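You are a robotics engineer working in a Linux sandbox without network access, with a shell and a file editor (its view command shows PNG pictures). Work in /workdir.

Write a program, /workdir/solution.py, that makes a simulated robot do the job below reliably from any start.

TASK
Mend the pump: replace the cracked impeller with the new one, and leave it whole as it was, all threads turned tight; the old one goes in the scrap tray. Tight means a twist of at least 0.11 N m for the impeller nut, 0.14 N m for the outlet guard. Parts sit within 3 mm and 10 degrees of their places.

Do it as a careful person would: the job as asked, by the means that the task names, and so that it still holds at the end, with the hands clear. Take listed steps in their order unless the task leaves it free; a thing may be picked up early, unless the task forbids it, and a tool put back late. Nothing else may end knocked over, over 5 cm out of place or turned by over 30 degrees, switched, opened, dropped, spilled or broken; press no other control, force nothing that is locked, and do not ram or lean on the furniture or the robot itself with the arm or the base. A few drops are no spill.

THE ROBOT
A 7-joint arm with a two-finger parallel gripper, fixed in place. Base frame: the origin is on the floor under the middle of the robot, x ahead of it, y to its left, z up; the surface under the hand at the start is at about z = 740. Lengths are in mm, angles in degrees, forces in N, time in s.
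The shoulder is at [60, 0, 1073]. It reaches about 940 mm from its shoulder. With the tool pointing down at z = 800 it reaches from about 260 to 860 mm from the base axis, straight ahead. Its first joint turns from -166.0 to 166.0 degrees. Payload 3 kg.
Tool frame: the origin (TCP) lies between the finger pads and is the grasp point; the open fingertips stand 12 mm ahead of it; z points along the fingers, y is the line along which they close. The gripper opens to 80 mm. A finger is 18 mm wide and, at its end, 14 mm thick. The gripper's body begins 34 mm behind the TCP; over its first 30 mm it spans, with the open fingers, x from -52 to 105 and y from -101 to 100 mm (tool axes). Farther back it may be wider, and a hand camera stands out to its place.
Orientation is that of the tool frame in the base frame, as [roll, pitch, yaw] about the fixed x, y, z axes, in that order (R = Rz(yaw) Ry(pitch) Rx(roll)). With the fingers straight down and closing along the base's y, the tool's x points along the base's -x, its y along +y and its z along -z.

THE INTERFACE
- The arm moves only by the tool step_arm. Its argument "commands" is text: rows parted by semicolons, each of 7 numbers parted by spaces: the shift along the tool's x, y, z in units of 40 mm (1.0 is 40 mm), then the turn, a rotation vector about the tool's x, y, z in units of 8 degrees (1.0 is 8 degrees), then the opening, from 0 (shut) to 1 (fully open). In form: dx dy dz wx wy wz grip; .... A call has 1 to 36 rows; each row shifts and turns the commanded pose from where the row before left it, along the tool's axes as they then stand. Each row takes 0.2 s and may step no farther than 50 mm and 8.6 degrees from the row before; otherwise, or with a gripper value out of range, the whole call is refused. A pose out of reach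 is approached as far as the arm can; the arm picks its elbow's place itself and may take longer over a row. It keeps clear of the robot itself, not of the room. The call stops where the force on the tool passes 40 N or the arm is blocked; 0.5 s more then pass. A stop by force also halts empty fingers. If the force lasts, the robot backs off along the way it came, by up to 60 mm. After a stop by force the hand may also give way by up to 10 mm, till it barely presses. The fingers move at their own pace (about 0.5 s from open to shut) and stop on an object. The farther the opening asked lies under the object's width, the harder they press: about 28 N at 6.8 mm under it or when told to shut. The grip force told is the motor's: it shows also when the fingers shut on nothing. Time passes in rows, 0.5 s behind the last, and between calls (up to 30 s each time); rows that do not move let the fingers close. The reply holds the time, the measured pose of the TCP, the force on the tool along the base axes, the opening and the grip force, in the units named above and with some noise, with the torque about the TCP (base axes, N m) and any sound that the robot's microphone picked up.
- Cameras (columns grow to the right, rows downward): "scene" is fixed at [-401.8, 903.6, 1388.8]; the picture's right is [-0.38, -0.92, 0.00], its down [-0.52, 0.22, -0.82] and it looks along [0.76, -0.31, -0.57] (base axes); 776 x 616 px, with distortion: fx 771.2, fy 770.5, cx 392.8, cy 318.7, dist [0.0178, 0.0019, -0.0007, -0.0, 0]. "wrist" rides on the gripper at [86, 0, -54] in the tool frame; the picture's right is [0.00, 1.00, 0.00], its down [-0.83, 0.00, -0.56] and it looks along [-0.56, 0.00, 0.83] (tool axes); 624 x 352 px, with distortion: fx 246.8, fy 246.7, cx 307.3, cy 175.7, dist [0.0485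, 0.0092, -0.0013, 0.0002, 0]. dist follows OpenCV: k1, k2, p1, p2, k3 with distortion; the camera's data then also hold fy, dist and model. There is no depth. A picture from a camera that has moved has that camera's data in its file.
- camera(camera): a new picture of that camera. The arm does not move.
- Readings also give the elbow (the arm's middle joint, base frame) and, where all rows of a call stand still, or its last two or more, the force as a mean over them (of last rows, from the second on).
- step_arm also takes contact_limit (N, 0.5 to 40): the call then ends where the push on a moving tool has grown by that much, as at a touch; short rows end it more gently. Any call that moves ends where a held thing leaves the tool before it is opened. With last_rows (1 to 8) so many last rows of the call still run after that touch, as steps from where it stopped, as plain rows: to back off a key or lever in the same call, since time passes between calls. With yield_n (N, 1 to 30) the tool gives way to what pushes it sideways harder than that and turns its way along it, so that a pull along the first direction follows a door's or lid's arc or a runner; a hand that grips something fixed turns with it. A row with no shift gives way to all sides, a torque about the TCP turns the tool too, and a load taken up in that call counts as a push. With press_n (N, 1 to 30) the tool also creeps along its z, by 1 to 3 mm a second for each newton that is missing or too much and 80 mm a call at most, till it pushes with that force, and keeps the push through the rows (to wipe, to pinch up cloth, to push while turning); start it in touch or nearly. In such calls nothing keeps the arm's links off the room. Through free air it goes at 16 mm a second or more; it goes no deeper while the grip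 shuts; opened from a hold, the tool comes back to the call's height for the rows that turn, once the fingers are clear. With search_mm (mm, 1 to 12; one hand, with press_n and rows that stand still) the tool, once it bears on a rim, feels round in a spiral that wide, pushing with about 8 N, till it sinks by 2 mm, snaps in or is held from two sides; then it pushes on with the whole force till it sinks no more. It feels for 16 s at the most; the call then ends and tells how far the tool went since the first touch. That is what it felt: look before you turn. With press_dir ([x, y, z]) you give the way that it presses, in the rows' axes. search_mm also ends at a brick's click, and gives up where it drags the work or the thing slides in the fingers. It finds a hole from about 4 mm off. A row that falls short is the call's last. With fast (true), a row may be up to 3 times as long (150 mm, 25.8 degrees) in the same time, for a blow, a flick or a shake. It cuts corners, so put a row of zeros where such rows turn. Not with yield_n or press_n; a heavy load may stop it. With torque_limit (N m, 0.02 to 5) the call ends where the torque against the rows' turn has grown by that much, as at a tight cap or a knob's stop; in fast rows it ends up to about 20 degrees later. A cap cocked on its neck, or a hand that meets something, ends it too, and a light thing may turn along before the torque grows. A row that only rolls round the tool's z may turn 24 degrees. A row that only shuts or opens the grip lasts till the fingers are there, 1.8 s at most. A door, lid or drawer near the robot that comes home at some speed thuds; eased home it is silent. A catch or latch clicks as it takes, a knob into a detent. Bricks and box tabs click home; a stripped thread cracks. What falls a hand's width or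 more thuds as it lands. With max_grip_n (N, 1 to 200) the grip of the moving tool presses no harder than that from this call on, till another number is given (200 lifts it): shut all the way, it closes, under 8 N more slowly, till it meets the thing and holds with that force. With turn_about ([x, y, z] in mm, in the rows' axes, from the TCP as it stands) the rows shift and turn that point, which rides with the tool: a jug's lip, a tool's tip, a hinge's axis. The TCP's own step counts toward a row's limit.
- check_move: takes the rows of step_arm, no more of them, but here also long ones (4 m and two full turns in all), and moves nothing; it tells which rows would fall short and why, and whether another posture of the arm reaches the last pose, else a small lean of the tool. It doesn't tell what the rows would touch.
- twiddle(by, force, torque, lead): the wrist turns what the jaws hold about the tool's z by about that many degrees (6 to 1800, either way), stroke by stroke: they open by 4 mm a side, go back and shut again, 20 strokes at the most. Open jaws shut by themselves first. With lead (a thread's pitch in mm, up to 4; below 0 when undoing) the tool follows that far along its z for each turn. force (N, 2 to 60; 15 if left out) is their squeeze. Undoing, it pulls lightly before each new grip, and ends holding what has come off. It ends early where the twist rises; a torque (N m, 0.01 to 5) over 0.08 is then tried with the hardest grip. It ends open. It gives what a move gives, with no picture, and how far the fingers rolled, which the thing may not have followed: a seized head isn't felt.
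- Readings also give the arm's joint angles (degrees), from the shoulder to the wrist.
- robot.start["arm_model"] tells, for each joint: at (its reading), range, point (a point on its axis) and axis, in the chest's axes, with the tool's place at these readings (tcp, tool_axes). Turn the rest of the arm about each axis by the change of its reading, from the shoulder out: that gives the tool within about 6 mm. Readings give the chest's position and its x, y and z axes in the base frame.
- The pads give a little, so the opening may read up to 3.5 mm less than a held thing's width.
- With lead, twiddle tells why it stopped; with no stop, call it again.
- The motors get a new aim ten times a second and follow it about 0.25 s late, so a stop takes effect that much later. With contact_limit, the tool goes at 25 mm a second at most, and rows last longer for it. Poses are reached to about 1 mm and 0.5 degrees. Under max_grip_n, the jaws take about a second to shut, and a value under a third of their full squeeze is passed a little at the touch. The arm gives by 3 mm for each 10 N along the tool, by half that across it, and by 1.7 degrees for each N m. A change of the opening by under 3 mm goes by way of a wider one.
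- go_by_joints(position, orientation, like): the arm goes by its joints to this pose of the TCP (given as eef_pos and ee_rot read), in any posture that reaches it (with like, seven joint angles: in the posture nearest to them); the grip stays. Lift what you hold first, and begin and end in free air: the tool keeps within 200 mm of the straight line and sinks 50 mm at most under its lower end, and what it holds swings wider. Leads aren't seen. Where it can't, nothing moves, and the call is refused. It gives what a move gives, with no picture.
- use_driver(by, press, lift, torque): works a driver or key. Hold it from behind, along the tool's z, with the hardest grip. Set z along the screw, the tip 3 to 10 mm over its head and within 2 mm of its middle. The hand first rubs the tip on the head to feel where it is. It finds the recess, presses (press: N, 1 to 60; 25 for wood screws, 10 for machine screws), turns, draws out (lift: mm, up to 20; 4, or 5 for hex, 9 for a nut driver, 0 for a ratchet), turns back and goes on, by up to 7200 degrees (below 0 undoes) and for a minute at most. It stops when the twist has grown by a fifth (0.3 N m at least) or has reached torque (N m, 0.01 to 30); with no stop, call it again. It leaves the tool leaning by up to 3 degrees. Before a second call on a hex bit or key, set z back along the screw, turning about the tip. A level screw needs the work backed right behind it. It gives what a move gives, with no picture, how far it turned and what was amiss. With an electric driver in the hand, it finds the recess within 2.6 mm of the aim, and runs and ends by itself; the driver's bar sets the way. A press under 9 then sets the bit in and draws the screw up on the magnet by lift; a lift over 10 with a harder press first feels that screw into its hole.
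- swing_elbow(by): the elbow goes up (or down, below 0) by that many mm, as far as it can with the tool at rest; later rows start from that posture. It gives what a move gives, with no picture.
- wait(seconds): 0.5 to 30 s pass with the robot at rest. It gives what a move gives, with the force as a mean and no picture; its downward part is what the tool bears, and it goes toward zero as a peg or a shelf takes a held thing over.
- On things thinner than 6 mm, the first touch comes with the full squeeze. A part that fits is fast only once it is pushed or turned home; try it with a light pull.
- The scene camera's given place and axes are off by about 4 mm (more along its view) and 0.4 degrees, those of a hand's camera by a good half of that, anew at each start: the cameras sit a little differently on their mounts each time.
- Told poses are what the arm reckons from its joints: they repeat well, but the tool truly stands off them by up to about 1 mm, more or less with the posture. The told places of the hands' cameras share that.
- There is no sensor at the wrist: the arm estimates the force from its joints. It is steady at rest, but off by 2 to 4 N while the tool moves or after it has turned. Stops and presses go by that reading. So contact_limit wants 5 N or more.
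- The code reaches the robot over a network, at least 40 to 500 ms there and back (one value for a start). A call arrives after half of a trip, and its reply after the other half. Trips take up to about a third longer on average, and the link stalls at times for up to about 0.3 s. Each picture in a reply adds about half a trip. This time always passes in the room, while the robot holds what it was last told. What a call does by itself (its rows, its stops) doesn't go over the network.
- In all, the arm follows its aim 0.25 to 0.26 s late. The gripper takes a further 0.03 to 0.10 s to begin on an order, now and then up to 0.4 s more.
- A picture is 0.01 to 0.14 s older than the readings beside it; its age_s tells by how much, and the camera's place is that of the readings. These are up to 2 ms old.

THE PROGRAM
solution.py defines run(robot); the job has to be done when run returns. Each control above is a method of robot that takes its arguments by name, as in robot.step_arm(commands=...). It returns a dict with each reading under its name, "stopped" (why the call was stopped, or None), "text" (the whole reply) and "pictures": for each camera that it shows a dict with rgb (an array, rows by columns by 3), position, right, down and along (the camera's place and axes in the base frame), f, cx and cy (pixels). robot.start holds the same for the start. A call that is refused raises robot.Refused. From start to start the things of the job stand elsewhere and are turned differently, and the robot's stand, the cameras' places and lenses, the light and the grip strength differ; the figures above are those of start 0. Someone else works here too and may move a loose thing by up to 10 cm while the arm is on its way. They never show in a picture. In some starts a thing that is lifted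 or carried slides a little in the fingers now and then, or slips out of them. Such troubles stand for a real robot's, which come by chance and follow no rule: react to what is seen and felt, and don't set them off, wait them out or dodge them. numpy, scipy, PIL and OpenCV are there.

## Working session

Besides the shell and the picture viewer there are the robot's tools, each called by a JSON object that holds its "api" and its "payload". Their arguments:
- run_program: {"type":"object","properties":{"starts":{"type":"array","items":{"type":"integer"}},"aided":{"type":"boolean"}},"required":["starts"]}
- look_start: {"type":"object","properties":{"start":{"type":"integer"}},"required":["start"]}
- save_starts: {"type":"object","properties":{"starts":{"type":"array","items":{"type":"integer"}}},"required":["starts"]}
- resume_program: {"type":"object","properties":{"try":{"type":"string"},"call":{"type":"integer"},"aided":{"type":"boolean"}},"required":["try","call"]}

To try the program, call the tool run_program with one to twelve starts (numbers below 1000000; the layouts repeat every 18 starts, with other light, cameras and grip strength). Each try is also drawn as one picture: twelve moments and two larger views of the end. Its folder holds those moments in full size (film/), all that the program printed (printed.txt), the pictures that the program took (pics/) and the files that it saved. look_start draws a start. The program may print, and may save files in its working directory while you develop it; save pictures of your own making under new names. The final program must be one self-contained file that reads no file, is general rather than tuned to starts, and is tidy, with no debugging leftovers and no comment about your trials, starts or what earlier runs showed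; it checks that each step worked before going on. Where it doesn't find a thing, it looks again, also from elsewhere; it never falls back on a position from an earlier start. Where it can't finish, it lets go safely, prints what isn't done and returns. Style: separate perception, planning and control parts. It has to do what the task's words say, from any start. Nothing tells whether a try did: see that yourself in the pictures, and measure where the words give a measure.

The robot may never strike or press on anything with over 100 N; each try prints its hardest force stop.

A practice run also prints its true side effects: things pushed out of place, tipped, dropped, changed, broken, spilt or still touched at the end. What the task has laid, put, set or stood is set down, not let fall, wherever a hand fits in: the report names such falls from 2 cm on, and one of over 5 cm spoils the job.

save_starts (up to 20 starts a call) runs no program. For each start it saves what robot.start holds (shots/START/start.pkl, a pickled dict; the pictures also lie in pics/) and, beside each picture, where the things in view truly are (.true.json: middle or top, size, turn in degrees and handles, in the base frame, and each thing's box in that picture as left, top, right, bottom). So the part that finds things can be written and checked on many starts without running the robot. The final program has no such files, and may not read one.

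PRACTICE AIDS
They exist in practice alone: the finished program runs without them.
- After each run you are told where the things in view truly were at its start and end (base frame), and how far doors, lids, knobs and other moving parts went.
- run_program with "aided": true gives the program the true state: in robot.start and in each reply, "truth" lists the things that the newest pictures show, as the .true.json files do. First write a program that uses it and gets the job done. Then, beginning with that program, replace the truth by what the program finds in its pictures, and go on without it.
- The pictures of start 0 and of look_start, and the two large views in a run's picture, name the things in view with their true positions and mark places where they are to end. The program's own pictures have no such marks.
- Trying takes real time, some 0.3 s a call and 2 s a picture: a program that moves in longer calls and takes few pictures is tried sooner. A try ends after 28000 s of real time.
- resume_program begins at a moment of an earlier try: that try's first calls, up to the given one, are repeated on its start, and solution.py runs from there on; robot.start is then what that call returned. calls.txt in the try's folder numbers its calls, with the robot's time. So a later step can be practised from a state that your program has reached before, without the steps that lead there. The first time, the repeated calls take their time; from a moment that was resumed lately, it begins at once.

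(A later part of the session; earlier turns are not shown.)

```bash
cd /workdir; cat src/c_see.py
```

```text
# ------------------------------------------------------------------------------------------------
# Perception
# ------------------------------------------------------------------------------------------------

def sample(image, pixels, order=cv2.INTER_LINEAR):
    """The image's values at an array of pixel positions of any shape."""
    flat = pixels.reshape(-1, 2).astype(np.float32)
    grid = np.resize(flat, (len(flat) // 1024 + 1, 1024, 2))
    values = cv2.remap(image, grid, None, order, borderMode=cv2.BORDER_REPLICATE)
    return values.reshape(-1, *image.shape[2:])[:len(flat)].reshape(pixels.shape[:-1] + image.shape[2:])


class View:
    """A picture with its camera. A wrist picture also has the tool's pose and the jaws' opening."""

    def __init__(self, picture, tool=None, opening=0.0, mount=np.zeros(6)):
        self.image = cv2.GaussianBlur(np.asarray(picture['rgb'], np.float32), (0, 0), 0.6)
        pixels = self.image[::4, ::4].reshape(-1, 3)
        greys = pixels[(pixels.min(1) > 0.7 * pixels.max(1)) & (pixels.max(1) > 50)]
        self.hsv = cv2.cvtColor(self.image / np.median(greys if len(greys) else pixels + 1, 0), cv2.COLOR_RGB2HSV)
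        self.size = np.array(self.image.shape[1::-1])
        self.focal = np.array([picture['f'], picture.get('fy', picture['f'])], float)
        self.middle = np.array([picture['cx'], picture['cy']], float)
        self.distortion = np.array(picture.get('dist', np.zeros(5)), float)
        axes = np.array([picture['right'], picture['down'], picture['along']], float).T
        self.camera = Pose(np.array(picture['position'], float), axes)
        self.tool, self.clear, self.grains = tool, np.ones(self.image.shape[:2], np.uint8), {}
        if tool is not None:
            self.camera = self.moved(mount).camera
            for side in (-1, 1):
                corners = [(x, side * (opening / 2 + y), z) for x in (-10.5, 10.5) for y, z in FINGER_PROFILE]
                hull = cv2.convexHull(self.project(tool.point(corners)).round().astype(np.int32))
                cv2.fillConvexPoly(self.clear, hull, 0)

    def moved(self, mount):
        """This view after a shift and a turn of the camera's mount, both along the tool's axes."""
        if not mount.any():
            return self
        view, (shift, twist) = copy.copy(self), mount.reshape(2, 3) @ self.tool.axes.T
        view.camera = Pose(self.camera.place + shift, turn(twist) @ self.camera.axes)
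        return view

    def project(self, points):
        local = self.camera.local(points)
        depth = np.maximum(local[..., 2], 1.0)
        x, y = np.clip(local[..., 0] / depth, -3, 3), np.clip(local[..., 1] / depth, -3, 3)
        k1, k2, p1, p2, k3 = self.distortion
        r2 = x * x + y * y
        bend = np.maximum(1 + r2 * (k1 + r2 * (k2 + r2 * k3)), 0.7)
        return self.middle + self.focal * np.stack([x * bend + 2 * p1 * x * y + p2 * (r2 + 2 * x * x),
                                                    y * bend + 2 * p2 * x * y + p1 * (r2 + 2 * y * y)], -1)

    def ray(self, pixel):
        scaled = (np.asarray(pixel, float) - self.middle) / self.focal
        x, y = cv2.undistortPoints(scaled.reshape(1, 1, 2), np.eye(3), self.distortion)[0, 0]
        return unit(self.camera.axes @ [x, y, 1.0])

    def hit(self, pixel, z):
        ray = self.ray(pixel)
        return self.camera.place + ray * (z - self.camera.place[2]) / min(ray[2], -1e-3)

    def shows(self, pixels):
        inside = np.all((pixels > 2) & (pixels < self.size - 3), -1)
        return inside & (sample(self.clear, pixels, cv2.INTER_NEAREST) > 0)

    def flatten(self, points):
        """The picture laid onto a grid of points, and where on the grid it has something to show."""
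        pixels = self.project(points)
        return sample(self.image, pixels), self.shows(pixels)

    def tinted(self, points, colour):
        """Which of these points show in the colour, and which show at all."""
        pixels = self.project(points)
        hue, saturation, value = np.moveaxis(sample(self.hsv, pixels, cv2.INTER_NEAREST), -1, 0)
        shown = self.shows(pixels)
        hued = (hue - colour[0]) % 360 < colour[1] - colour[0]
        return shown & hued & (saturation > colour[2]) & (saturation <= colour[3]) & (value > 0.2), shown

    def grain(self, blur):
        """The way the edges run at each pixel, as a vector at twice the angle of their normal."""
        if blur not in self.grains:
            level = cv2.GaussianBlur(self.image.mean(2), (0, 0), 4)[..., None] + 20
            gx, gy = (cv2.Sobel(self.image, -1, *d) / 8 / level for d in ((1, 0), (0, 1)))
            xx, yy, xy = (cv2.GaussianBlur(p.sum(2), (0, 0), 0.7) for p in (gx * gx, gy * gy, gx * gy))
            field = np.dstack([xx - yy, 2 * xy]) / (xx + yy + EDGE_CONTRAST ** 2)[..., None]
            self.grains[blur] = cv2.GaussianBlur(field, (0, 0), blur) if blur else field
        return self.grains[blur]

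    def normals(self, points, tangents):
        pixels = self.project(points)
        return pixels, unit(self.project(points + 0.2 * tangents) - pixels)[..., ::-1] * [-1, 1]

    def agreement(self, points, tangents, blur=0):
        """For each edge point: 1 on a like edge in the picture, about 0 elsewhere; and if it shows."""
        pixels, normal = self.normals(points, tangents)
        grain, nx, ny = sample(self.grain(blur), pixels), normal[..., 0], normal[..., 1]
        shown = self.shows(pixels)
        return (grain[..., 0] * (nx * nx - ny * ny) + grain[..., 1] * 2 * nx * ny) * shown, shown

    def nearest_edges(self, points, tangents, reach):
        """The picture's edges within `reach` pixels of these: their places, normals and weights."""
        pixels, normal = self.normals(points, tangents)
        along, steps = normal[:, ::-1] * [1, -1], np.arange(-reach - 1, reach + 1.01, 0.5)
        profile = sum(sample(self.image, (pixels + k * along)[:, None] + steps[:, None] * normal[:, None],
                             cv2.INTER_CUBIC) for k in (-1, 0, 1)) / 3
        slope = np.linalg.norm(profile[:, 2:] - profile[:, :-2], axis=-1) / (profile.mean((1, 2))[:, None] + 20)
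        before, here, after, steps = slope[:, :-2], slope[:, 1:-1], slope[:, 2:], steps[2:-2]
        peaks = (here >= before) & (here > after)
        best = np.arange(len(pixels)), np.argmax(peaks * np.sqrt(here) * np.exp(-(steps / reach) ** 2), 1)
        bulge = np.minimum(before[best] - 2 * here[best] + after[best], -1e-9)
        offset = steps[best[1]] + np.clip(0.25 * (before[best] - after[best]) / bulge, -0.25, 0.25)
        weight = peaks.any(1) * self.shows(pixels) * here[best] / (here[best] + 2 * EDGE_CONTRAST)
        return pixels + offset[:, None] * normal, normal, weight


def edges_of(shape, pose, view):
    points, tangents = shape.outline(pose.local(view.camera.place))
    return pose.point(points), tangents @ pose.axes.T


def likeness(shape, pose, views):
    """How well the two best pictures show the shape at this pose: near 1 if fully, near 0 if not."""
    scores = [score.sum() / max(shown.sum(), 0.5 * len(shown), 1)
              for score, shown in (view.agreement(*edges_of(shape, pose, view)) for view in views)]
    return float(np.mean(sorted(scores)[-2:]))


def fit(shape, pose, views, slack, reaches=(4, 3, 2, 1.5), axes=np.eye(3), mount_slack=np.zeros(6)):
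    """Draws a pose onto the pictures' edges; returns it with the correction of the camera's mount.

    slack: how far the pose may be off, as shifts along and turns about `axes` (0 holds one fast).
    """
    scale = np.r_[slack, mount_slack]
    free = np.flatnonzero(scale)
    pivot = pose.point([0, 0, shape.height / 2])

    def unpack(x):
        change = np.zeros(12)
        change[free] = x * scale[free]
        twist = turn(axes @ change[3:6])
        return Pose(pivot + twist @ (pose.place - pivot) + axes @ change[:3], twist @ pose.axes), change[6:]

    def misses(x, matches):
        trial, mount = unpack(x)
        return np.concatenate([((view.moved(mount).project(trial.point(points)) - targets) * normal).sum(1)
                               for view, (points, targets, normal, _) in zip(views, matches)])

    x = np.zeros(len(free))
    for reach in reaches:
        (trial, mount), matches = unpack(x), []
        for view in (view.moved(mount) for view in views):
            points, tangents = edges_of(shape, trial, view)
            matches.append((trial.local(points), *view.nearest_edges(points, tangents, reach)))
        strength = np.concatenate([match[3] for match in matches])
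        miss = misses(x, matches)
        slopes = np.stack([misses(x + 1e-3 * e, matches) - miss for e in np.eye(len(x))], 1) / 1e-3
        step = np.zeros(len(x))
        for width in (reach, reach / 2, reach / 3, reach / 3):
            weighted = slopes.T * strength / (1 + ((miss + slopes @ step) / width) ** 2)
            step = -np.linalg.solve(weighted @ slopes + 2 * np.eye(len(x)), weighted @ miss + 2 * x)
        x = x + step
    return unpack(x)


def plan_grid(middle, half, cell, axes=np.eye(3)):
    k = np.arange(-round(half / cell), round(half / cell) + 1) * cell
    return np.asarray(middle, float) + k[None, :, None] * axes[:, 0] + k[:, None, None] * axes[:, 1]


def correlate(image, kernel):
    return cv2.filter2D(image.astype(np.float32), -1, kernel.astype(np.float32), borderType=cv2.BORDER_CONSTANT)


def rosette(view, grid, count, inner, outer):
    """How much the picture looks like `count` spokes round each grid point (complex), in blue."""
    cell = np.linalg.norm(grid[0, 1] - grid[0, 0])
    image, shown = view.flatten(grid)
    shade = np.log(image[..., 2] + 8)
    shade = (shade - cv2.GaussianBlur(shade, (0, 0), np.pi * (inner + outer) / (2 * count * cell))) * shown
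    k = np.arange(-int(outer / cell), int(outer / cell) + 1) * cell
    offsets = k[None] + 1j * k[:, None]
    ring = (abs(offsets) > inner) & (abs(offsets) < outer)
    ring, phase = ring / ring.sum(), count * np.angle(offsets)
    wave = correlate(shade, ring * np.cos(phase)) + 1j * correlate(shade, ring * np.sin(phase))
    return wave / np.sqrt(np.maximum(correlate(shade ** 2, ring), 0) + 0.03 ** 2)


def summits(score, spread, most):
    """The indices of the highest local maxima of a map."""
    score = score - 1e-6 * np.linspace(0, 1, score.size).reshape(score.shape)
    found = np.argwhere((score == ndimage.maximum_filter(score, spread)) & (score > 1e-4))
    return sorted(map(tuple, found), key=lambda index: -score[index])[:most]


def likeliest(trials):
    """The best of some (score, pose) pairs; (0, None) if none scores."""
    return max([(0.0, None), *trials], key=lambda trial: trial[0])


def disc_share(mask, radius, cell):
    k = np.arange(-int(radius / cell), int(radius / cell) + 1) * cell
    disc = np.hypot(k[None], k[:, None]) <= radius
    return correlate(mask, disc / disc.sum())


def cue(part, view, grid, cell):
    """How much the picture suggests the part's core at each grid point: by spokes, and by colour."""
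    score = abs(rosette(view, grid, part.shape.count, *part.spokes)) if part.spokes else 0.0
    if part.colour:
        tinted, radius = view.tinted(grid, part.colour)[0], part.shape.radius
        patch = np.maximum(disc_share(tinted, radius, cell) - 1.5 * disc_share(tinted, 2.5 * radius, cell), 0)
        score = score * np.minimum(1.0, 8 * patch) + patch
    return score


def hints(part, views, middle, half, heights, most=4):
    """Places where the part's core may be, best first, at one of these heights."""
    cell, radius, found = 3.0 if part.shape is IMPELLER else 2.0, part.shape.radius, []
    for z in heights:
        grid = plan_grid(at_height(middle, z), half + radius, cell)
        seen = sum(disc_share(view.shows(view.project(grid)), radius, cell) for view in views)
        score = sum(cue(part, view, grid, cell) for view in views) / np.maximum(seen, min(1.8, 0.6 * len(views)))
        found += [(score[index], grid[index]) for index in summits(score, 11, most)]
    places = []
    for _, place in sorted(found, key=lambda hint: -hint[0]):
        if all(np.linalg.norm(place - other) > max(12, 0.6 * radius) for other in places):
            places.append(place)
    return places[:most]


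def ranked(shape, poses, views, shifts, blur):
    """Each of the poses under the best of these shifts, with the best first."""
    trials = []
    for pose in poses:
        scores, shown, count = 0.0, 0, 0
        for view in views:
            points, tangents = (a[::2] for a in edges_of(shape, pose, view))
            score, seen = view.agreement(points + shifts[:, None], tangents, blur)
            scores, shown, count = scores + score.sum(1), shown + seen.sum(1), count + len(points)
        scores = scores / np.maximum(shown, 0.5 * count)
        trials.append((scores.max(), Pose(pose.place + shifts[scores.argmax()], pose.axes)))
    return [pose for _, pose in sorted(trials, key=lambda trial: -trial[0])]


def slide(shape, poses, views, shifts, blur):
    return ranked(shape, poses, views, shifts, blur)[0]


def lattice(x, y, z, step):
    """Shifts of up to x, y and z either way."""
    return np.array(list(itertools.product(*(np.arange(-(k // step), k // step + 1) * step for k in (x, y, z)))))


def spins(shape, pose, step):
    """The pose in all its distinct turns about its own axis, with the rim moving by `step` each time."""
    angles = np.arange(0, 360 / shape.count, np.degrees(step / shape.radius)) if shape.count > 1 else [0.0]
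    return [pose.carry(Pose.upright(np.zeros(3), angle)) for angle in angles]


def colour_fits(part, pose, views):
    """Whether the thing at this pose has the part's colour; the new impeller is not tan."""
    skin = pose.point(polar(8.0, np.arange(0, 360, 20), np.c_[[0.3, 0.6, 0.9]] * part.shape.height))
    if part.shape is IMPELLER:
        skin = pose.point(polar(np.c_[[20.0, 28.0]], np.arange(0, 360, 60), 7.0))
    tinted, shown = np.sum([np.sum(view.tinted(skin, part.colour or TAN), (1, 2)) for view in views], 0)
    return part.shape is GUARD or (tinted > 0.4 * shown) == (part.colour is not None)


def rated(part, pose, views):
    return likeness(part.shape, pose, views) * colour_fits(part, pose, views), pose


def track(part, pose, views, slack=6.0):
    """The likeness and the pose of a part that may have moved a little over whatever bears it."""
    shape = part.shape
    pose = slide(shape, spins(shape, pose, 3.0), views, lattice(slack, slack, 0, 1.5), 1.0)
    return rated(part, fit(shape, pose, views, [3, 3, 0, 0, 0, 5 * (shape.count > 1)], (3, 2, 1.5))[0], views)


def find_standing(part, views, middle, half, level):
    """The likeness and the pose of the part, if it stands upright near there on this level."""
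    return likeliest(track(part, Pose.upright(at_height(core, level)), views)
                     for core in hints(part, views, middle, half, [level + part.core]))


def posed(part, core, tilt, heading):
    axes = turn(polar(tilt, heading))
    return Pose(core - part.core * axes[:, 2], axes)


def refined(part, pose, views):
    shape = part.shape
    pose = slide(shape, spins(shape, pose, 3.0), views, lattice(6, 6, 8, 2.0), 1.0)
    return rated(part, fit(shape, pose, views, [3, 3, 4, 12, 12, 8], (5, 4, 4, 3, 3, 2, 1.5))[0], views)


def find_flat(part, views, cores):
    """The likeness and the pose of the part, if it lies about flat, either way up, at one of these."""
    return likeliest(refined(part, posed(part, core, tilt, 0), views) for core in cores for tilt in (0, 180))


def find_tumbled(part, views, core):
    """The likeness and the pose of the part about there, however it lies."""
    shape, reach = part.shape, 0.2 * part.shape.radius + 4
    poses = [posed(part, core, tilt, heading) for tilt in range(18, 180, 18)
             for heading in np.linspace(0, 360, round(20 * np.sin(np.radians(tilt))), endpoint=False)]
    poses = [spun for pose in poses for spun in spins(shape, pose, 10.0 if shape is IMPELLER else 99.0)]
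    poses = ranked(shape, poses, views, lattice(reach, reach, reach, reach / 2), 2.0)
    return likeliest(refined(part, pose, views) for pose in poses[:8])


def measure_height(part, pose, views):
    """The likeness and the pose of a part that sits on the pump's axis, at about this height."""
    shape = part.shape
    pose = slide(shape, spins(shape, pose, 3.0), views, lattice(0, 0, 12, 1.0), 1.0)
    return rated(part, fit(shape, pose, views, [0, 0, 3, 0, 0, 5 * (shape.count > 1)], (3, 2, 1.5))[0], views)
```

```bash
cd /workdir; cat src/d_find.py src/e_plan.py
```

```text
def find_pump(view, level):
    """The likeness and the pose of the guard, where the picture shows one over a blue plate."""
    grid = plan_grid(at_height(SHOULDER, level + PLATE_TOP), 900, 6)
    blue = disc_share(view.tinted(grid, BLUE)[0], 80, 6) - 0.03
    return likeliest(find_standing(OUTLET_GUARD, [view], grid[index], 60, level + OUTLET_GUARD.seat)
                     for index in summits(blue, 21, 6))


def spoke_wave(view, pose, half):
    """The middle of the guard's grille near this pose, and its spokes' turn as a complex wave."""
    core = pose.point(UP * OUTLET_GUARD.core)
    grid = plan_grid(core, half + GUARD.radius, 0.75)
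    wave = rosette(view, grid, GUARD.count, *OUTLET_GUARD.spokes)
    near = np.linalg.norm(grid - core, axis=-1) <= half
    best = np.unravel_index(np.argmax(abs(wave) * near), near.shape)
    return grid[best], wave[best]


def calibrate(views, guard, height_slack):
    """From views all round the fitted guard: its pose, and how the wrist camera sits on its mount."""
    middles, waves = zip(*(spoke_wave(view, guard, 15) for view in views))
    system = np.vstack([np.c_[np.eye(2), -view.tool.axes[:2, :2]] for view in views])
    x, y, *bias = np.linalg.lstsq(system, np.array(middles)[:, :2].ravel(), rcond=None)[0]
    mount = np.r_[bias, np.zeros(4)]
    guard = Pose.upright([x, y, guard.place[2]], np.degrees(np.angle(sum(waves))) / GUARD.count)
    guard, rest = fit(GUARD, guard, [view.moved(mount) for view in views], [3, 3, height_slack, 0, 0, 5],
                      (4, 3, 2, 1.5, 1.5), mount_slack=[2, 2, 2, 0.25, 0.25, 0.25])
    return guard, mount + rest


def find_plate(views, middle):
    pose = slide(PLATE, spins(PLATE, Pose.upright(middle), 3.0), views, np.zeros((1, 3)), 1.0)
    return fit(PLATE, pose, views, [0, 0, 1, 0, 0, 3])[0]


def find_tray(views, middle, half, level):
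    """The likeness and the pose of the tray, if it stands near there."""
    grid, found = plan_grid(at_height(middle, level + TRAY.height / 2), half + TRAY.radius, 4), []
    tinted, shown = np.sum([view.tinted(grid, ORANGE) for view in views], 0)
    for index in summits(disc_share(tinted / np.maximum(shown, 1), 75, 4) - 0.2, 25, 3):
        poses = spins(TRAY, Pose.upright(at_height(grid[index], level)), 7.0)
        pose, _ = fit(TRAY, slide(TRAY, poses, views, lattice(24, 24, 0, 3.0), 1.5), views, [4, 4, 0, 0, 0, 4])
        found.append((max(likeness(TRAY, pose, [view]) for view in views), pose))
    return likeliest(found)


def bare_bench(views, grid, pump):
    """Where on the grid any picture shows the plain bench top that lies round the pump."""
    cell = np.linalg.norm(grid[0, 1] - grid[0, 0])
    around = abs(np.linalg.norm(grid - pump.place, axis=-1) - 160) < 60
    bare = np.zeros(grid.shape[:2], bool)
    for view in views:
        pixels, tones = view.project(grid), np.log(cv2.GaussianBlur(view.image, (0, 0), 1.3) + 15)
        slopes = np.linalg.norm([cv2.Sobel(tones, -1, *d) / 8 for d in ((1, 0), (0, 1))], axis=0).mean(-1)
        tone, slope = sample(tones, pixels), sample(cv2.dilate(slopes, np.ones((3, 3))), pixels)
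        plain = view.shows(pixels) & (unit(view.camera.place - grid)[..., 2] > 0.45)
        if (plain & around).sum() * cell ** 2 < 10000:
            continue
        plain &= slope < 0.008 + 2 * np.percentile(slope[plain & around], 25)
        tone -= np.median(tone[plain & around], 0)
        plain &= (np.ptp(tone, axis=-1) < 0.13) & (abs(tone.mean(-1)) < 0.7)
        patches, _ = ndimage.label(ndimage.distance_transform_edt(plain) * cell > 14)
        sizes = np.bincount(patches[around], minlength=patches.max() + 1) * cell ** 2
        bare |= ndimage.distance_transform_edt(~((patches > 0) & (sizes[patches] > 1200))) * cell <= 14
    return bare


def find_held(part, view, hold):
    """The likeness of the part in the fingers, and its pose in the tool's frame; `hold` is the last one."""
    shape, tool = part.shape, view.tool
    shifts = (lattice(2, 0, 8, 1.0) + [0, 0, 4]) @ tool.axes.T
    pose = slide(shape, spins(shape, tool.carry(hold), 2.0), [view], shifts, 1.5)
    pose, _ = fit(shape, pose, [view], [1.5, 1, 3, 1, 3, 5 * (shape.count > 1)], (5, 4, 3, 2, 2), tool.axes)
    return likeness(shape, pose, [view]), tool.relative(pose)


# ------------------------------------------------------------------------------------------------
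# Planning
# ------------------------------------------------------------------------------------------------

FLIP = np.diag([1.0, -1.0, -1.0])
YAW_RANGE = (-105.0, 195.0)  # how far the wrist may turn from its easy yaw
MOST_LEAN = 42.0
FINGERTIP = 12.0  # the fingertips stand this far ahead of the TCP
JAW_PLAY = 18.0  # the jaws open this much wider than the part
PAD_DEPTH = 6.5  # the middle of what is gripped lies this far ahead of the TCP


class Aim(namedtuple('Aim', 'place yaw lean', defaults=[np.zeros(3)])):
    """A pose of the tool: yaw counts whole turns, lean is a rotation vector off the plumb line."""

    @staticmethod
    def of(tool, near_yaw=None):
        plumb = Pose(tool.place, tool.axes @ FLIP)
        near_yaw = easy_yaw(tool.place) + np.mean(YAW_RANGE) if near_yaw is None else near_yaw
        return Aim(tool.place, near_yaw + wrap(plumb.yaw - near_yaw), swing_to(plumb.axis))

    @staticmethod
    def over(place, z, twist=0.0):
        return Aim(at_height(place, z), easy_yaw(place) + twist)

    @property
    def tool(self):
        return Pose(self.place, turn(self.lean) @ turn(UP * self.yaw) @ FLIP)

    def shifted(self, shift):
        return self._replace(place=self.place + shift)

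    def backed(self, distance):
        return self.shifted(-distance * self.tool.axis)

    def raised_to(self, z):
        return self._replace(place=at_height(self.place, max(z, self.place[2])))


def easy_yaw(place):
    """The tool's yaw with the wrist unturned; the camera then faces away from the robot."""
    return 180.0 + bearing(place - SHOULDER)


def stretch(tool):
    """How far the wrist would have to go beyond a comfortable reach; below 0 if it need not."""
    x, y, z = tool.local(SHOULDER)
    return max(np.hypot(np.hypot(x, y) - 88, z + 210) - 704, 260 - span(tool.place, SHOULDER))


def within_reach(aim):
    """The aim, drawn towards the robot as far as the arm needs it."""
    while stretch(aim.tool) > 0 and span(aim.place, SHOULDER) > 400:
        aim = aim.shifted(5 * unit(at_height(SHOULDER - aim.place, 0)))
    return aim


def rows_between(start, goal, step, swivel=8.0):
    """The shifts and turns, in the tool's own axes, of a straight move in even steps."""
    twist = np.hypot(goal.yaw - start.yaw, np.linalg.norm(goal.lean - start.lean))
    count = int(np.ceil(max(np.linalg.norm(goal.place - start.place) / step, twist / swivel, 1)))
    tools = [Aim(*(a + (b - a) * k / count for a, b in zip(start, goal))).tool for k in range(count + 1)]
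    steps = (before.relative(after) for before, after in zip(tools, tools[1:]))
    return [[*step.place, *Rotation.from_matrix(step.axes).as_rotvec(degrees=True)] for step in steps]


def routes(start, goal):
    """Ways to the goal: straight, or else round behind the robot's mast and back over the shoulder."""
    yield [start, goal]
    radius, angle = span(start.place, SHOULDER), bearing(start.place - SHOULDER)
    side, low, axis = np.sign(angle), start.place[2], at_height(SHOULDER, 0)
    for behind, high, (across, near) in itertools.product((170, 180, 195), (1400, 1300),
                                                          ((225, 80), (180, 100), (270, 80))):
        yield [start,
               Aim(axis + polar(radius + 30, (angle + side * behind) / 2, low), start.yaw + side * 40),
               Aim(axis + polar(radius, side * behind, low), start.yaw + side * 90),
               Aim(axis + polar(radius - 60, side * behind, high), start.yaw + side * 90),
               Aim(axis + polar(near, side * across, high), start.yaw + side * 60),
               Aim.over(axis + polar(300, side * 50), high),
               Aim.over(axis + polar(470, side * 50), 1100),
               goal]


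def hand_boxes(opening):
    """The hand as (x from, x to, |y| from, |y| to, z up to, room wanted): body, camera, shanks, tips."""
    half = opening / 2
    return np.array([(-52, 45, -101, 101, -34, 8), (45, 105, -30, 30, -34, 8),
                     (-10, 10, half, half + 30, -12, 3), (-9, 9, half, half + 14, FINGERTIP, 1.2)], float)


def distance_to_path(points, a, b):
    points, a, b = points[..., :2], a[..., :2], b[..., :2]
    share = np.clip(((points - a) * (b - a)).sum(-1) / np.maximum(((b - a) ** 2).sum(-1), 1), 0, 1)
    return np.linalg.norm(points - a - share[..., None] * (b - a), axis=-1)


class Bench:
    """What is known of the workplace, and the choices of spots and hand poses that follow from it."""

    def __init__(self, pump, grid, bare):
        self.pump, self.grid, self.bare = pump, grid, bare
        self.level = pump.place[2]
        self.tray, self.parts = None, {}
        self.strange = np.empty((0, 3))

    def note_strange_things(self):
        """Whatever covers the bench and is not one of the job's things may be tall."""
        points = self.grid[::3, ::3][~self.bare[::3, ::3]]
        known = [(PLATE, self.pump), (TRAY, self.tray)] + [(part.shape, pose) for part, pose in self.parts.items()]
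        self.strange = points[np.all([np.hypot(*(points - pose.place)[:, :2].T) > shape.radius + 20
                                      for shape, pose in known], 0)]

    def seat(self, part, yaw=0.0):
        return Pose.upright(self.pump.place + UP * part.seat, yaw)

    def settled(self, pose):
        """A seen pose, made plumb and put down on the bench where it is all but that."""
        if pose.tilt > 6:
            return pose
        z = self.level if pose.place[2] < self.level + 2.5 else pose.place[2]
        return Pose.upright(at_height(pose.place, z), pose.yaw)

    def on_axis(self, pose):
        return span(pose.place, self.pump.place) < 4 and pose.tilt < 8

    def in_tray(self, pose):
        return np.all(abs(self.tray.local(pose.point([0, 0, IMPELLER.height / 2]))) < [50, 40, 30])

    def solids(self):
        """Points on the pump, the tray and the parts that are not in the hand."""
        deck = lattice(68, 60, 0, 4.0) + UP * PLATE_TOP
        walls = [PLATE.points + UP * z for z in np.arange(PLATE_TOP, 0, -20)]
        collar = polar(np.c_[[44.0, 50.0]], np.arange(0, 360, 4), COLLAR_TOP).reshape(-1, 3)
        shaft = polar(4.0, np.arange(0, 360, 60), SHAFT_TIP)
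        return np.vstack([self.pump.point(np.vstack([deck, *walls, collar, shaft])), self.tray.point(TRAY.points)]
                         + [pose.point(part.shape.points) for part, pose in self.parts.items()])

    def clear_height(self):
        """The height at which things pass over all that is known."""
        return self.solids()[:, 2].max() + 16

    def hindrance(self, aim, opening, solids):
        """A cost for a hand pose: out of reach, close to things, or over things of unknown height."""
        tool, twist = aim.tool, aim.yaw - easy_yaw(aim.place)
        if not YAW_RANGE[0] <= twist <= YAW_RANGE[1] or np.linalg.norm(aim.lean) > MOST_LEAN:
            return np.inf
        cost = 0.03 * abs(twist) + 30 * max(stretch(tool), 0)
        x, y, z = tool.local(solids).T
        for x0, x1, y0, y1, front, wanted in hand_boxes(opening):
            gaps = np.array([np.maximum(x0 - x, x - x1), np.maximum(y0 - abs(y), abs(y) - y1), z - front])
            room = np.min(np.linalg.norm(np.maximum(gaps, 0), axis=0) + np.minimum(gaps.max(0), 0))
            corners = tool.point(list(itertools.product((x0, x1), (-y1, y1), (front,))))
            room = min(room, corners[:, 2].min() - self.level)
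            cost += 2 * max(wanted - room, 0) + 20 * max(-room, 0)
        x, y, _ = Pose.upright(aim.place, aim.yaw).local(self.strange).T
        return cost + 0.2 * np.sum(((abs(x) < 55) & (abs(y) < 110)) | ((x > 0) & (x < 110) & (abs(y) < 35)))

    def grasp(self, part, shunned=()):
        """The best hand pose to take the part by, with the jaws across its axis."""
        pose, solids, trials = self.parts[part], self.solids(), []
        for pitch, spin in itertools.product(range(-80, 81, 10), range(0, 360, 10)):
            axes = pose.axes @ turn(UP * spin) @ FLIP @ turn([0, pitch, 0])
            aim = Aim.of(Pose(pose.point(UP * (part.grip - PAD_DEPTH)) - PAD_DEPTH * axes[:, 2], axes))
            cost = 3 * abs(pitch) + self.hindrance(aim, part.width + JAW_PLAY, solids)
            trials.append((cost + 40 * sum(abs(wrap(aim.yaw - yaw)) < 35 for yaw in shunned), aim))
        return min(trials, key=lambda trial: trial[0])[1]

    def release(self, part, hold, place):
        """The best hand pose to stand a part there, held as it is, and as upright as can be."""
        solids, trials = self.solids(), []
        middle = hold.point(UP * part.shape.height / 2)
        for tilt, spin in itertools.product(range(-60, 61, 5), range(0, 360, 10)):
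            axes = turn(UP * spin) @ turn(-swing_to(FLIP @ hold.axis)) @ FLIP @ turn([0, tilt, 0])
            lowest = (hold.point(part.shape.points) @ axes.T)[:, 2].min()
            aim = Aim.of(Pose(place - at_height(axes @ middle, lowest), axes))
            trials.append((3 * abs(tilt) + self.hindrance(aim, part.width + JAW_PLAY, solids), aim))
        return min(trials, key=lambda trial: trial[0])[1]

    def free_spot(self, part, start):
        """A place on the bench for the part: roomy, near, and with no other thing on the ways there."""
        cell = np.linalg.norm(self.grid[0, 1] - self.grid[0, 0])
        room = ndimage.distance_transform_edt(np.pad(self.bare, 1))[1:-1, 1:-1] * cell
        cost = 0.15 * np.linalg.norm((self.grid - self.pump.place)[..., :2], axis=-1)
        others = [(TRAY, self.tray)] + [(other.shape, pose) for other, pose in self.parts.items()]
        for shape, pose in [(PLATE, self.pump)] + others:
            apart = np.linalg.norm((self.grid - pose.place)[..., :2], axis=-1) - shape.radius
            room = np.minimum(room, apart + 15 * (shape in (PLATE, TRAY)))
            cost += 0.3 * np.maximum(105 + part.shape.radius / 2 - apart, 0)
        for shape, pose in others:
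            if not self.on_axis(pose):
                reach = shape.radius + part.shape.radius + 20
                cost += 0.5 * np.maximum(reach - distance_to_path(pose.place, start, self.grid), 0)
                cost += 0.5 * np.maximum(reach - distance_to_path(self.grid, self.pump.place, pose.place), 0)
        radius = np.linalg.norm((self.grid - SHOULDER)[..., :2], axis=-1)
        cost += 2 * np.maximum(abs(radius - 550) - 170, 0)
        cost += 0.8 * np.maximum(95 - room, 0) + 20 * np.maximum(part.shape.radius + 12 - room, 0)
        return self.grid[np.unravel_index(cost.argmin(), cost.shape)]

    def cover(self, place, radius):
        self.bare &= np.linalg.norm((self.grid - place)[..., :2], axis=-1) > radius
```

```bash
cd /workdir; cat src/f_arm.py src/g_job.py
```

```text
# ------------------------------------------------------------------------------------------------
# Control
# ------------------------------------------------------------------------------------------------

class Trouble(Exception):
    """A step did not work out."""


class Arm:
    """The robot's arm, jaws and cameras. `part` is what the jaws hold, `hold` its pose in them."""

    def __init__(self, robot):
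        self.robot, self.state = robot, robot.start
        self.opening, self.mount = 80.0, np.zeros(6)
        self.part = self.hold = None

    @property
    def tool(self):
        axes = Rotation.from_euler('xyz', self.state['ee_rot'], degrees=True).as_matrix()
        return Pose(np.array(self.state['eef_pos'], float), axes)

    @property
    def aim(self):
        return Aim.of(self.tool, easy_yaw(self.tool.place) - self.state['joint angles'][6])

    @property
    def width(self):
        return self.state['width']

    @property
    def held(self):
        return self.tool.carry(self.hold)

    def commands(self, rows):
        return ';'.join(' '.join(f'{v:.5f}' for v in np.r_[row, self.opening] / [40, 40, 40, 8, 8, 8, 80])
                        for row in rows)

    def send(self, rows, **options):
        """Runs rows of shifts and turns; tells whether a touch that was asked for ended them."""
        for first in range(0, len(rows), 36):
            self.state = self.robot.step_arm(commands=self.commands(rows[first:first + 36]), **options)
            stopped = self.state['stopped']
            if self.part and (self.width < self.part.width / 2 or 'left the tool' in (stopped or '')):
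                raise Trouble(f'the {self.part.name} slipped out of the fingers')
            if stopped and 'contact_limit' not in options:
                raise Trouble(f'the arm stopped: {stopped}')
            if stopped:
                return True
        return False

    def reaches(self, route):
        rows = [row for a, b in zip(route, route[1:]) for row in rows_between(a, b, 400, 90)]
        return 'would fall short' not in self.robot.check_move(commands=self.commands(rows))

    def follow(self, route):
        self.send([row for a, b in zip(route, route[1:]) for row in rows_between(a, b, 30)])

    def move(self, aim, step=35):
        if abs(aim.yaw - self.aim.yaw) > 60 and np.linalg.norm(self.aim.lean) < 2:
            self.roll(self.aim.yaw - aim.yaw, step=22)
        self.send(rows_between(self.aim, aim, step))

    def settle(self, aim, step=10):
        """Moves to the aim, and trims until the tool stands right on it."""
        for _ in range(5):
            here = self.aim
            if (np.linalg.norm(here.place - aim.place) < 0.5 and abs(here.yaw - aim.yaw) < 0.7
                    and np.linalg.norm(here.lean - aim.lean) < 0.5):
                return
            self.move(aim, step)
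        if np.linalg.norm(self.aim.place - aim.place) > 2:
            raise Trouble('the hand does not get to its place')

    def shift(self, shift, step=15):
        self.send(rows_between(self.aim, self.aim.shifted(shift), step))

    def feel(self, shift, force=6.0):
        """Shifts the tool slowly; tells whether it met something on the way."""
        return self.send(rows_between(self.aim, self.aim.shifted(shift), 1.8), contact_limit=force)

    def rise(self, z):
        if self.tool.place[2] < z - 1:
            self.shift(UP * (z - self.tool.place[2]), 20)

    def roll(self, angle, pitch=0.0, step=8):
        """Turns the tool about its axis, following a thread of this pitch; above 0 screws in."""
        count = int(np.ceil(abs(angle) / step))
        self.send([[0, 0, pitch * angle / 360 / count, 0, 0, angle / count]] * count)

    def open(self, opening):
        self.part = self.hold = None
        self.opening = min(opening, 80.0)
        self.send([np.zeros(6)])

    def shut(self, force=200):
        self.opening = 0.0
        self.send([np.zeros(6)], max_grip_n=force)

    def grip(self, part, pose, force=200):
        """Shuts the jaws on the part that stands at this pose."""
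        self.shut(force)
        if abs(self.width - part.width) > 5:
            raise Trouble(f'the jaws missed the {part.name}')
        hold = self.tool.relative(pose)
        self.part, self.hold = part, Pose(hold.place * [1, 0, 1], hold.axes)

    def look(self):
        return View(self.robot.camera(camera='wrist')['pictures']['wrist'], self.tool, self.width, self.mount)

    def overview(self):
        return View(self.robot.camera(camera='scene')['pictures']['scene'])


HIGH_LOOK, LOW_LOOK = 300.0, 200.0  # heights of the TCP over the bench
STROKE = 280.0
TIGHTENING_GRIP = 26.0  # fingers that slip at this grip have passed the torque asked for, and spare the thread
ATTEMPTS = 7


class Survey:
    """Finds the things of the job, moving the hand's camera to wherever it is needed."""

    def __init__(self, arm):
        self.arm, self.bench = arm, None

    def look_from(self, aim):
        self.arm.rise(aim.place[2])
        self.arm.move(within_reach(aim).raised_to(self.arm.tool.place[2]))
        self.arm.move(within_reach(aim))
        return self.arm.look()

    def leave_start(self, goal):
        arm = self.arm
        route = next((route for route in routes(arm.aim, goal) if arm.reaches(route)), [])
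        if len(route) > 2:
            arm.follow(route[:-1])
        arm.state = arm.robot.swing_elbow(by=300)

    def spot_pump(self):
        """The guard's rough pose: from the fixed camera's hint, or else from a sweep over the room."""
        arm, height = self.arm, NOMINAL_BENCH + HIGH_LOOK
        _, hint = likeliest(find_pump(view, NOMINAL_BENCH) for view in (arm.overview(), arm.look()))
        ahead = bearing(arm.tool.place - SHOULDER)
        places = [SHOULDER + polar(520, angle) for angle in sorted(range(-90, 91, 30), key=lambda a: abs(a - ahead))]
        if hint:
            places.insert(0, hint.place - 60 * unit(at_height(hint.place - SHOULDER, 0)))
        self.leave_start(Aim.over(places[0], height))
        for place in places:
            score, guard = find_pump(self.look_from(Aim.over(place, height)), NOMINAL_BENCH)
            if score > SURE:
                return guard
        raise Trouble('the pump is not to be seen')

    def gauge_pump(self, guard):
        """Finds the pump's axis and calibrates the camera on it; a touch on the knob gives its height."""
        arm, top = self.arm, guard.place[2] + GUARD.height
        views = [self.look_from(Aim.over(guard.place, top + 80))]
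        views += [self.look_from(Aim.over(guard.place, top + 40, twist)) for twist in (180, 90, 0, -90)]
        guard, _ = calibrate(views, guard, 10)
        top = guard.place[2] + GUARD.height
        arm.shut()
        arm.settle(Aim.over(guard.place, top + FINGERTIP + 12, -90))
        if not arm.feel(-24 * UP):
            raise Trouble('the outlet guard is not where it was seen')
        foot = arm.tool.place[2] - FINGERTIP - GUARD.height
        arm.rise(top + 40)
        arm.open(80)
        guard, arm.mount = calibrate(views, Pose.upright(at_height(guard.place, foot)), 0)
        views = [view.moved(arm.mount) for view in views]
        if likeness(GUARD, guard, views) < SURE:
            raise Trouble('the pump cannot be measured')
        level = foot - OUTLET_GUARD.seat
        return Pose(at_height(guard.place, level), find_plate(views, at_height(guard.place, level + PLATE_TOP)).axes)

    def panorama(self, pump, twist=0.0):
        """Pictures from over the pump and from both sides of it."""
        inward = unit(at_height(SHOULDER - pump.place, 0))
        along = pump.axes[:, 0]
        return [self.look_from(Aim.over(pump.place + 90 * inward + side * along, pump.place[2] + HIGH_LOOK, twist))
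                for side in (-200, 0, 200)]

    def chart(self):
        pump = self.gauge_pump(self.spot_pump())
        level, grid, views = pump.place[2], plan_grid(pump.place, 450, 3), []
        for twist in (0, 90, -90):
            views += self.panorama(pump, twist)
            tray = find_tray(views, pump.place, 450, level)
            spare = find_standing(NEW_IMPELLER, views, pump.place, 450, level)
            if min(tray[0], spare[0]) > SURE:
                break
        else:
            raise Trouble('the scrap tray or the new impeller is not to be seen')
        bench = self.bench = Bench(pump, grid, bare_bench(views + [self.arm.overview()], grid, pump))
        bench.tray, bench.parts[NEW_IMPELLER] = tray[1], spare[1]
        bench.note_strange_things()
        bench.parts.update({part: bench.seat(part) for part in (OUTLET_GUARD, IMPELLER_NUT, OLD_IMPELLER)})
        return bench

    def leads(self, part, last):
        """Places to look for the part at: where it was, then wherever wider views hint at it."""
        yield last
        bench = self.bench
        views = self.panorama(bench.pump)
        yield from hints(part, views, bench.pump.place, 450, bench.level + np.array([0, 30, 60, 90]))

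    def locate(self, part):
        """The part's pose, seen from two sides at least; the bench keeps note of it."""
        bench = self.bench
        for place in self.leads(part, bench.parts[part].place):
            views = []
            for twist in (0, 90, 180, -90):
                views.append(self.look_from(Aim.over(place, bench.level + LOW_LOOK, twist)))
                if len(views) < 2:
                    continue
                score, pose = find_part(part, views, place, 130, bench.level)
                if score > (SURE if len(views) < 4 else LIKELY):
                    bench.parts[part] = bench.settled(pose)
                    return bench.parts[part]
        raise Trouble(f'the {part.name} is not to be seen')

    def on_pump(self, part):
        """The pose of a part that should sit on the pump's axis; None if it is not seen there."""
        seat = self.bench.seat(part)
        view = self.look_from(Aim.over(seat.place, seat.place[2] + part.grip + 45, self.arm.aim.yaw - easy_yaw(seat.place)))
        score, pose = measure_height(part, seat, [view])
        return pose if score > SURE else None


class Mechanic:
    """The skills that move the parts; each raises Trouble if what it sees or feels is amiss."""

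    def __init__(self, arm, survey):
        self.arm, self.survey, self.bench = arm, survey, survey.bench
        self.shaft_yaw = None

    def lift_clear(self):
        arm, clear = self.arm, self.bench.clear_height()
        lowest = arm.held.point(arm.part.shape.points)[:, 2].min() if arm.part else arm.tool.place[2] - FINGERTIP
        arm.rise(arm.tool.place[2] + clear - lowest)

    def travel(self, aim):
        """Takes the hand to above the aim, over everything on the bench."""
        self.lift_clear()
        self.arm.move(aim.raised_to(self.arm.tool.place[2]), 30)

    def check_hold(self):
        arm = self.arm
        score, hold = find_held(arm.part, arm.look(), arm.hold)
        if score < LIKELY:
            raise Trouble(f'the {arm.part.name} does not sit well in the fingers')
        arm.hold = hold

    def let_go(self):
        arm = self.arm
        part, self.bench.parts[arm.part] = arm.part, arm.held
        arm.open(part.width + JAW_PLAY)
        arm.shift(-35 * arm.tool.axis)

    def close_in(self, part):
        """Brings the open jaws round the part, following it if it is moved meanwhile."""
        arm, bench, shunned = self.arm, self.bench, []
        for _ in range(6):
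            pose, aim = bench.parts[part], bench.grasp(part, shunned)
            self.travel(aim.backed(50))
            arm.open(part.width + JAW_PLAY + 10)
            for distance in (50, 20):
                arm.settle(aim.backed(distance), 15)
                score, seen = track(part, bench.parts[part], [arm.look()])
                if score < LIKELY or span(seen.place, pose.place) > 4:
                    break
                aim, pose = aim.shifted(seen.place - pose.place), seen
                bench.parts[part] = pose
            else:
                arm.open(part.width + JAW_PLAY)
                arm.settle(aim.backed(18))
                arm.feel(18 * aim.tool.axis, 7)
                if np.linalg.norm(arm.tool.place - aim.place) < 3.5:
                    return
                shunned.append(aim.yaw)
                arm.shift(-25 * aim.tool.axis)
            self.survey.locate(part)
        raise Trouble(f'the hand cannot get at the {part.name}')

    def unscrew(self, part):
        """Undoes the part stroke by stroke, till a light pull takes it off."""
        arm, pose = self.arm, self.bench.parts[part]
        aim = Aim.over(self.bench.pump.place, pose.place[2] + part.grip, YAW_RANGE[0] + 5)
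        self.travel(aim.backed(20))
        arm.open(part.width + JAW_PLAY)
        arm.settle(aim.backed(20))
        arm.feel(-20 * UP, 7)
        for stroke in range(14):
            rise = UP * min(stroke * STROKE / 360 * part.pitch, THREAD_LENGTH)
            arm.settle(aim.shifted(rise))
            arm.grip(part, Pose.upright(pose.place + rise))
            arm.roll(-STROKE, part.pitch)
            if not arm.feel(7 * UP, 7):
                return
            arm.open(part.width + JAW_PLAY)
        raise Trouble(f'the {part.name} does not come off')

    def take(self, part):
        """Ends with the part in the hand, straight and lifted clear, wherever and however it lay."""
        arm, bench = self.arm, self.bench
        for _ in range(4):
            seen = self.survey.on_pump(part) if bench.on_axis(bench.parts[part]) else None
            pose = bench.parts[part] = seen or self.survey.locate(part)
            if part is OLD_IMPELLER and self.shaft_yaw is None:
                self.shaft_yaw = pose.yaw
            if part.pitch and bench.on_axis(pose):
                self.unscrew(part)
            else:
                self.close_in(part)
                arm.grip(part, bench.parts[part])
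            del bench.parts[part]
            if arm.feel(-30 * arm.tool.axis, 15):
                raise Trouble(f'the {part.name} catches on something')
            self.lift_clear()
            self.check_hold()
            if arm.hold.tilt > 176:
                return
            self.park(part)
        raise Trouble(f'the {part.name} cannot be stood upright')

    def lower(self, aim):
        """Lowers the held part till it bears on something; gives its height over where it should end."""
        arm = self.arm
        arm.settle(aim.shifted(18 * UP), 15)
        if not arm.feel(-40 * UP):
            raise Trouble(f'nothing bears the {arm.part.name}')
        return arm.tool.place[2] - aim.place[2]

    def park(self, part):
        arm, bench = self.arm, self.bench
        for _ in range(3):
            spot = bench.free_spot(part, arm.tool.place)
            self.travel(bench.release(part, arm.hold, spot))
            if self.lower(bench.release(part, arm.hold, spot)) < 13:
                return self.let_go()
            bench.cover(spot, part.shape.radius)
        raise Trouble(f'there is no room for the {part.name}')

    def scrap(self, part):
        arm, bench = self.arm, self.bench
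        for _ in range(4):
            aim = bench.release(part, arm.hold, bench.tray.place + UP * TRAY_FLOOR)
            self.travel(aim)
            score, tray = find_tray([arm.look()], bench.tray.place, 130, bench.level)
            if score < LIKELY:
                score, tray = find_tray(self.survey.panorama(bench.pump), bench.pump.place, 450, bench.level)
            if score < LIKELY:
                raise Trouble('the scrap tray is not to be seen')
            moved, bench.tray = span(tray.place, bench.tray.place) > 8, tray
            if not moved:
                break
        if self.lower(aim) > 13:
            raise Trouble(f'the {part.name} does not go into the tray')
        self.let_go()
        if not bench.in_tray(self.survey.locate(part)):
            raise Trouble(f'the {part.name} is not in the tray')

    def present(self, part, twist):
        """Holds the part just over the pump's axis; gives the hand's aim for it when it is seated."""
        arm = self.arm
        self.travel(Aim.over(self.bench.pump.place, 0, twist))
        self.check_hold()
        yaw = arm.aim.yaw + (0 if part.pitch else wrap(self.shaft_yaw - arm.held.yaw, 360 / part.shape.count))
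        aim = Aim(np.zeros(3), yaw)
        middle = aim.tool.point(arm.hold.place)
        aim = aim.shifted(self.bench.seat(part).place - middle)
        arm.settle(aim.raised_to(arm.tool.place[2]))
        return aim

    def check_seated(self, part):
        pose = self.survey.on_pump(part)
        if pose is None or pose.place[2] > self.bench.seat(part).place[2] + 2:
            raise Trouble(f'the {part.name} is not down on its seat')
        self.bench.parts[part] = pose

    def slide_on(self, part):
        arm = self.arm
        aim = self.present(part, 0)
        arm.feel(UP * (aim.place[2] - 6 - arm.tool.place[2]), 7)
        if arm.tool.place[2] > aim.place[2] + 4:
            raise Trouble(f'the {part.name} does not go onto the shaft')
        self.let_go()
        self.check_seated(part)

    def stands_fast(self, part):
        """Turns on a little, and tells whether the fingers slip round the part instead of turning it."""
        arm = self.arm
        if part.spokes:
            before = spoke_wave(arm.look(), arm.held, 2)[1]
            arm.roll(180 / part.shape.count)
            return abs(np.angle(spoke_wave(arm.look(), arm.held, 2)[1] / before, deg=True)) < 50
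        widths = []
        for _ in range(6):
            arm.roll(6)
            widths.append(arm.width)
        self.widths = widths
        return np.ptp(widths) > 0.55

    def screw_on(self, part):
        arm = self.arm
        aim = self.present(part, YAW_RANGE[1] - 5)
        arm.shut(TIGHTENING_GRIP)
        gap = self.lower(aim) - 0.7
        if gap > THREAD_LENGTH + 3:
            raise Trouble(f'the {part.name} does not find its thread')
        arm.shift(-0.7 * UP)
        seat, stalls = self.bench.seat(part), 0
        aim = Aim(seat.place + UP * part.grip, aim.yaw)
        for _ in range(14):
            arm.roll(STROKE - 36, part.pitch if gap > 0.5 else 0.0)
            stalls = stalls + 1 if self.stands_fast(part) else 0
            if stalls == 2:
                self.let_go()
                return self.check_seated(part)
            gap = max(gap - STROKE / 360 * part.pitch, 0)
            self.bench.parts[part] = Pose.upright(seat.place + UP * gap)
            arm.open(part.width + JAW_PLAY)
            arm.settle(aim.shifted(UP * gap))
            arm.grip(part, self.bench.parts[part], TIGHTENING_GRIP)
        raise Trouble(f'the {part.name} does not get tight')

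    def free_hand(self):
        """After trouble: sets down what is still held, and draws the open hand back."""
        arm, bench = self.arm, self.bench
        part = arm.part
        if part and arm.width > part.width / 2:
            try:
                if not arm.feel(20 * UP, 10):
                    return self.park(part)
            except Trouble as trouble:
                print(f'{trouble}')
        if arm.part:
            bench.parts[part] = arm.held
        arm.open(max(arm.width, part.width if part else 0) + JAW_PLAY)
        self.lift_clear()

    def shift_part(self, part, deliver):
        for _ in range(ATTEMPTS):
            try:
                self.take(part)
                return deliver(self, part)
            except Trouble as trouble:
                print(f'{trouble}; trying again')
                self.free_hand()
        raise Trouble(f'too much trouble with the {part.name}')


STEPS = [('take the outlet guard off', OUTLET_GUARD, Mechanic.park),
         ('take the impeller nut off', IMPELLER_NUT, Mechanic.park),
         ('put the cracked impeller in the scrap tray', OLD_IMPELLER, Mechanic.scrap),
         ('fit the new impeller', NEW_IMPELLER, Mechanic.slide_on),
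         ('screw the impeller nut tight', IMPELLER_NUT, Mechanic.screw_on),
         ('screw the outlet guard tight', OUTLET_GUARD, Mechanic.screw_on)]


def run(robot):
    arm, left = Arm(robot), list(STEPS)
    try:
        survey = Survey(arm)
        bench = survey.chart()
        mechanic = Mechanic(arm, survey)
        while left:
            mechanic.shift_part(*left[0][1:])
            left.pop(0)
        arm.rise(bench.level + LOW_LOOK)
        print('The pump is mended.')
    except (Trouble, robot.Refused) as trouble:
        arm.open(80)
        print(f'Stopped: {trouble}. Not done: ' + '; '.join(words for words, _, _ in left) + '.')
```

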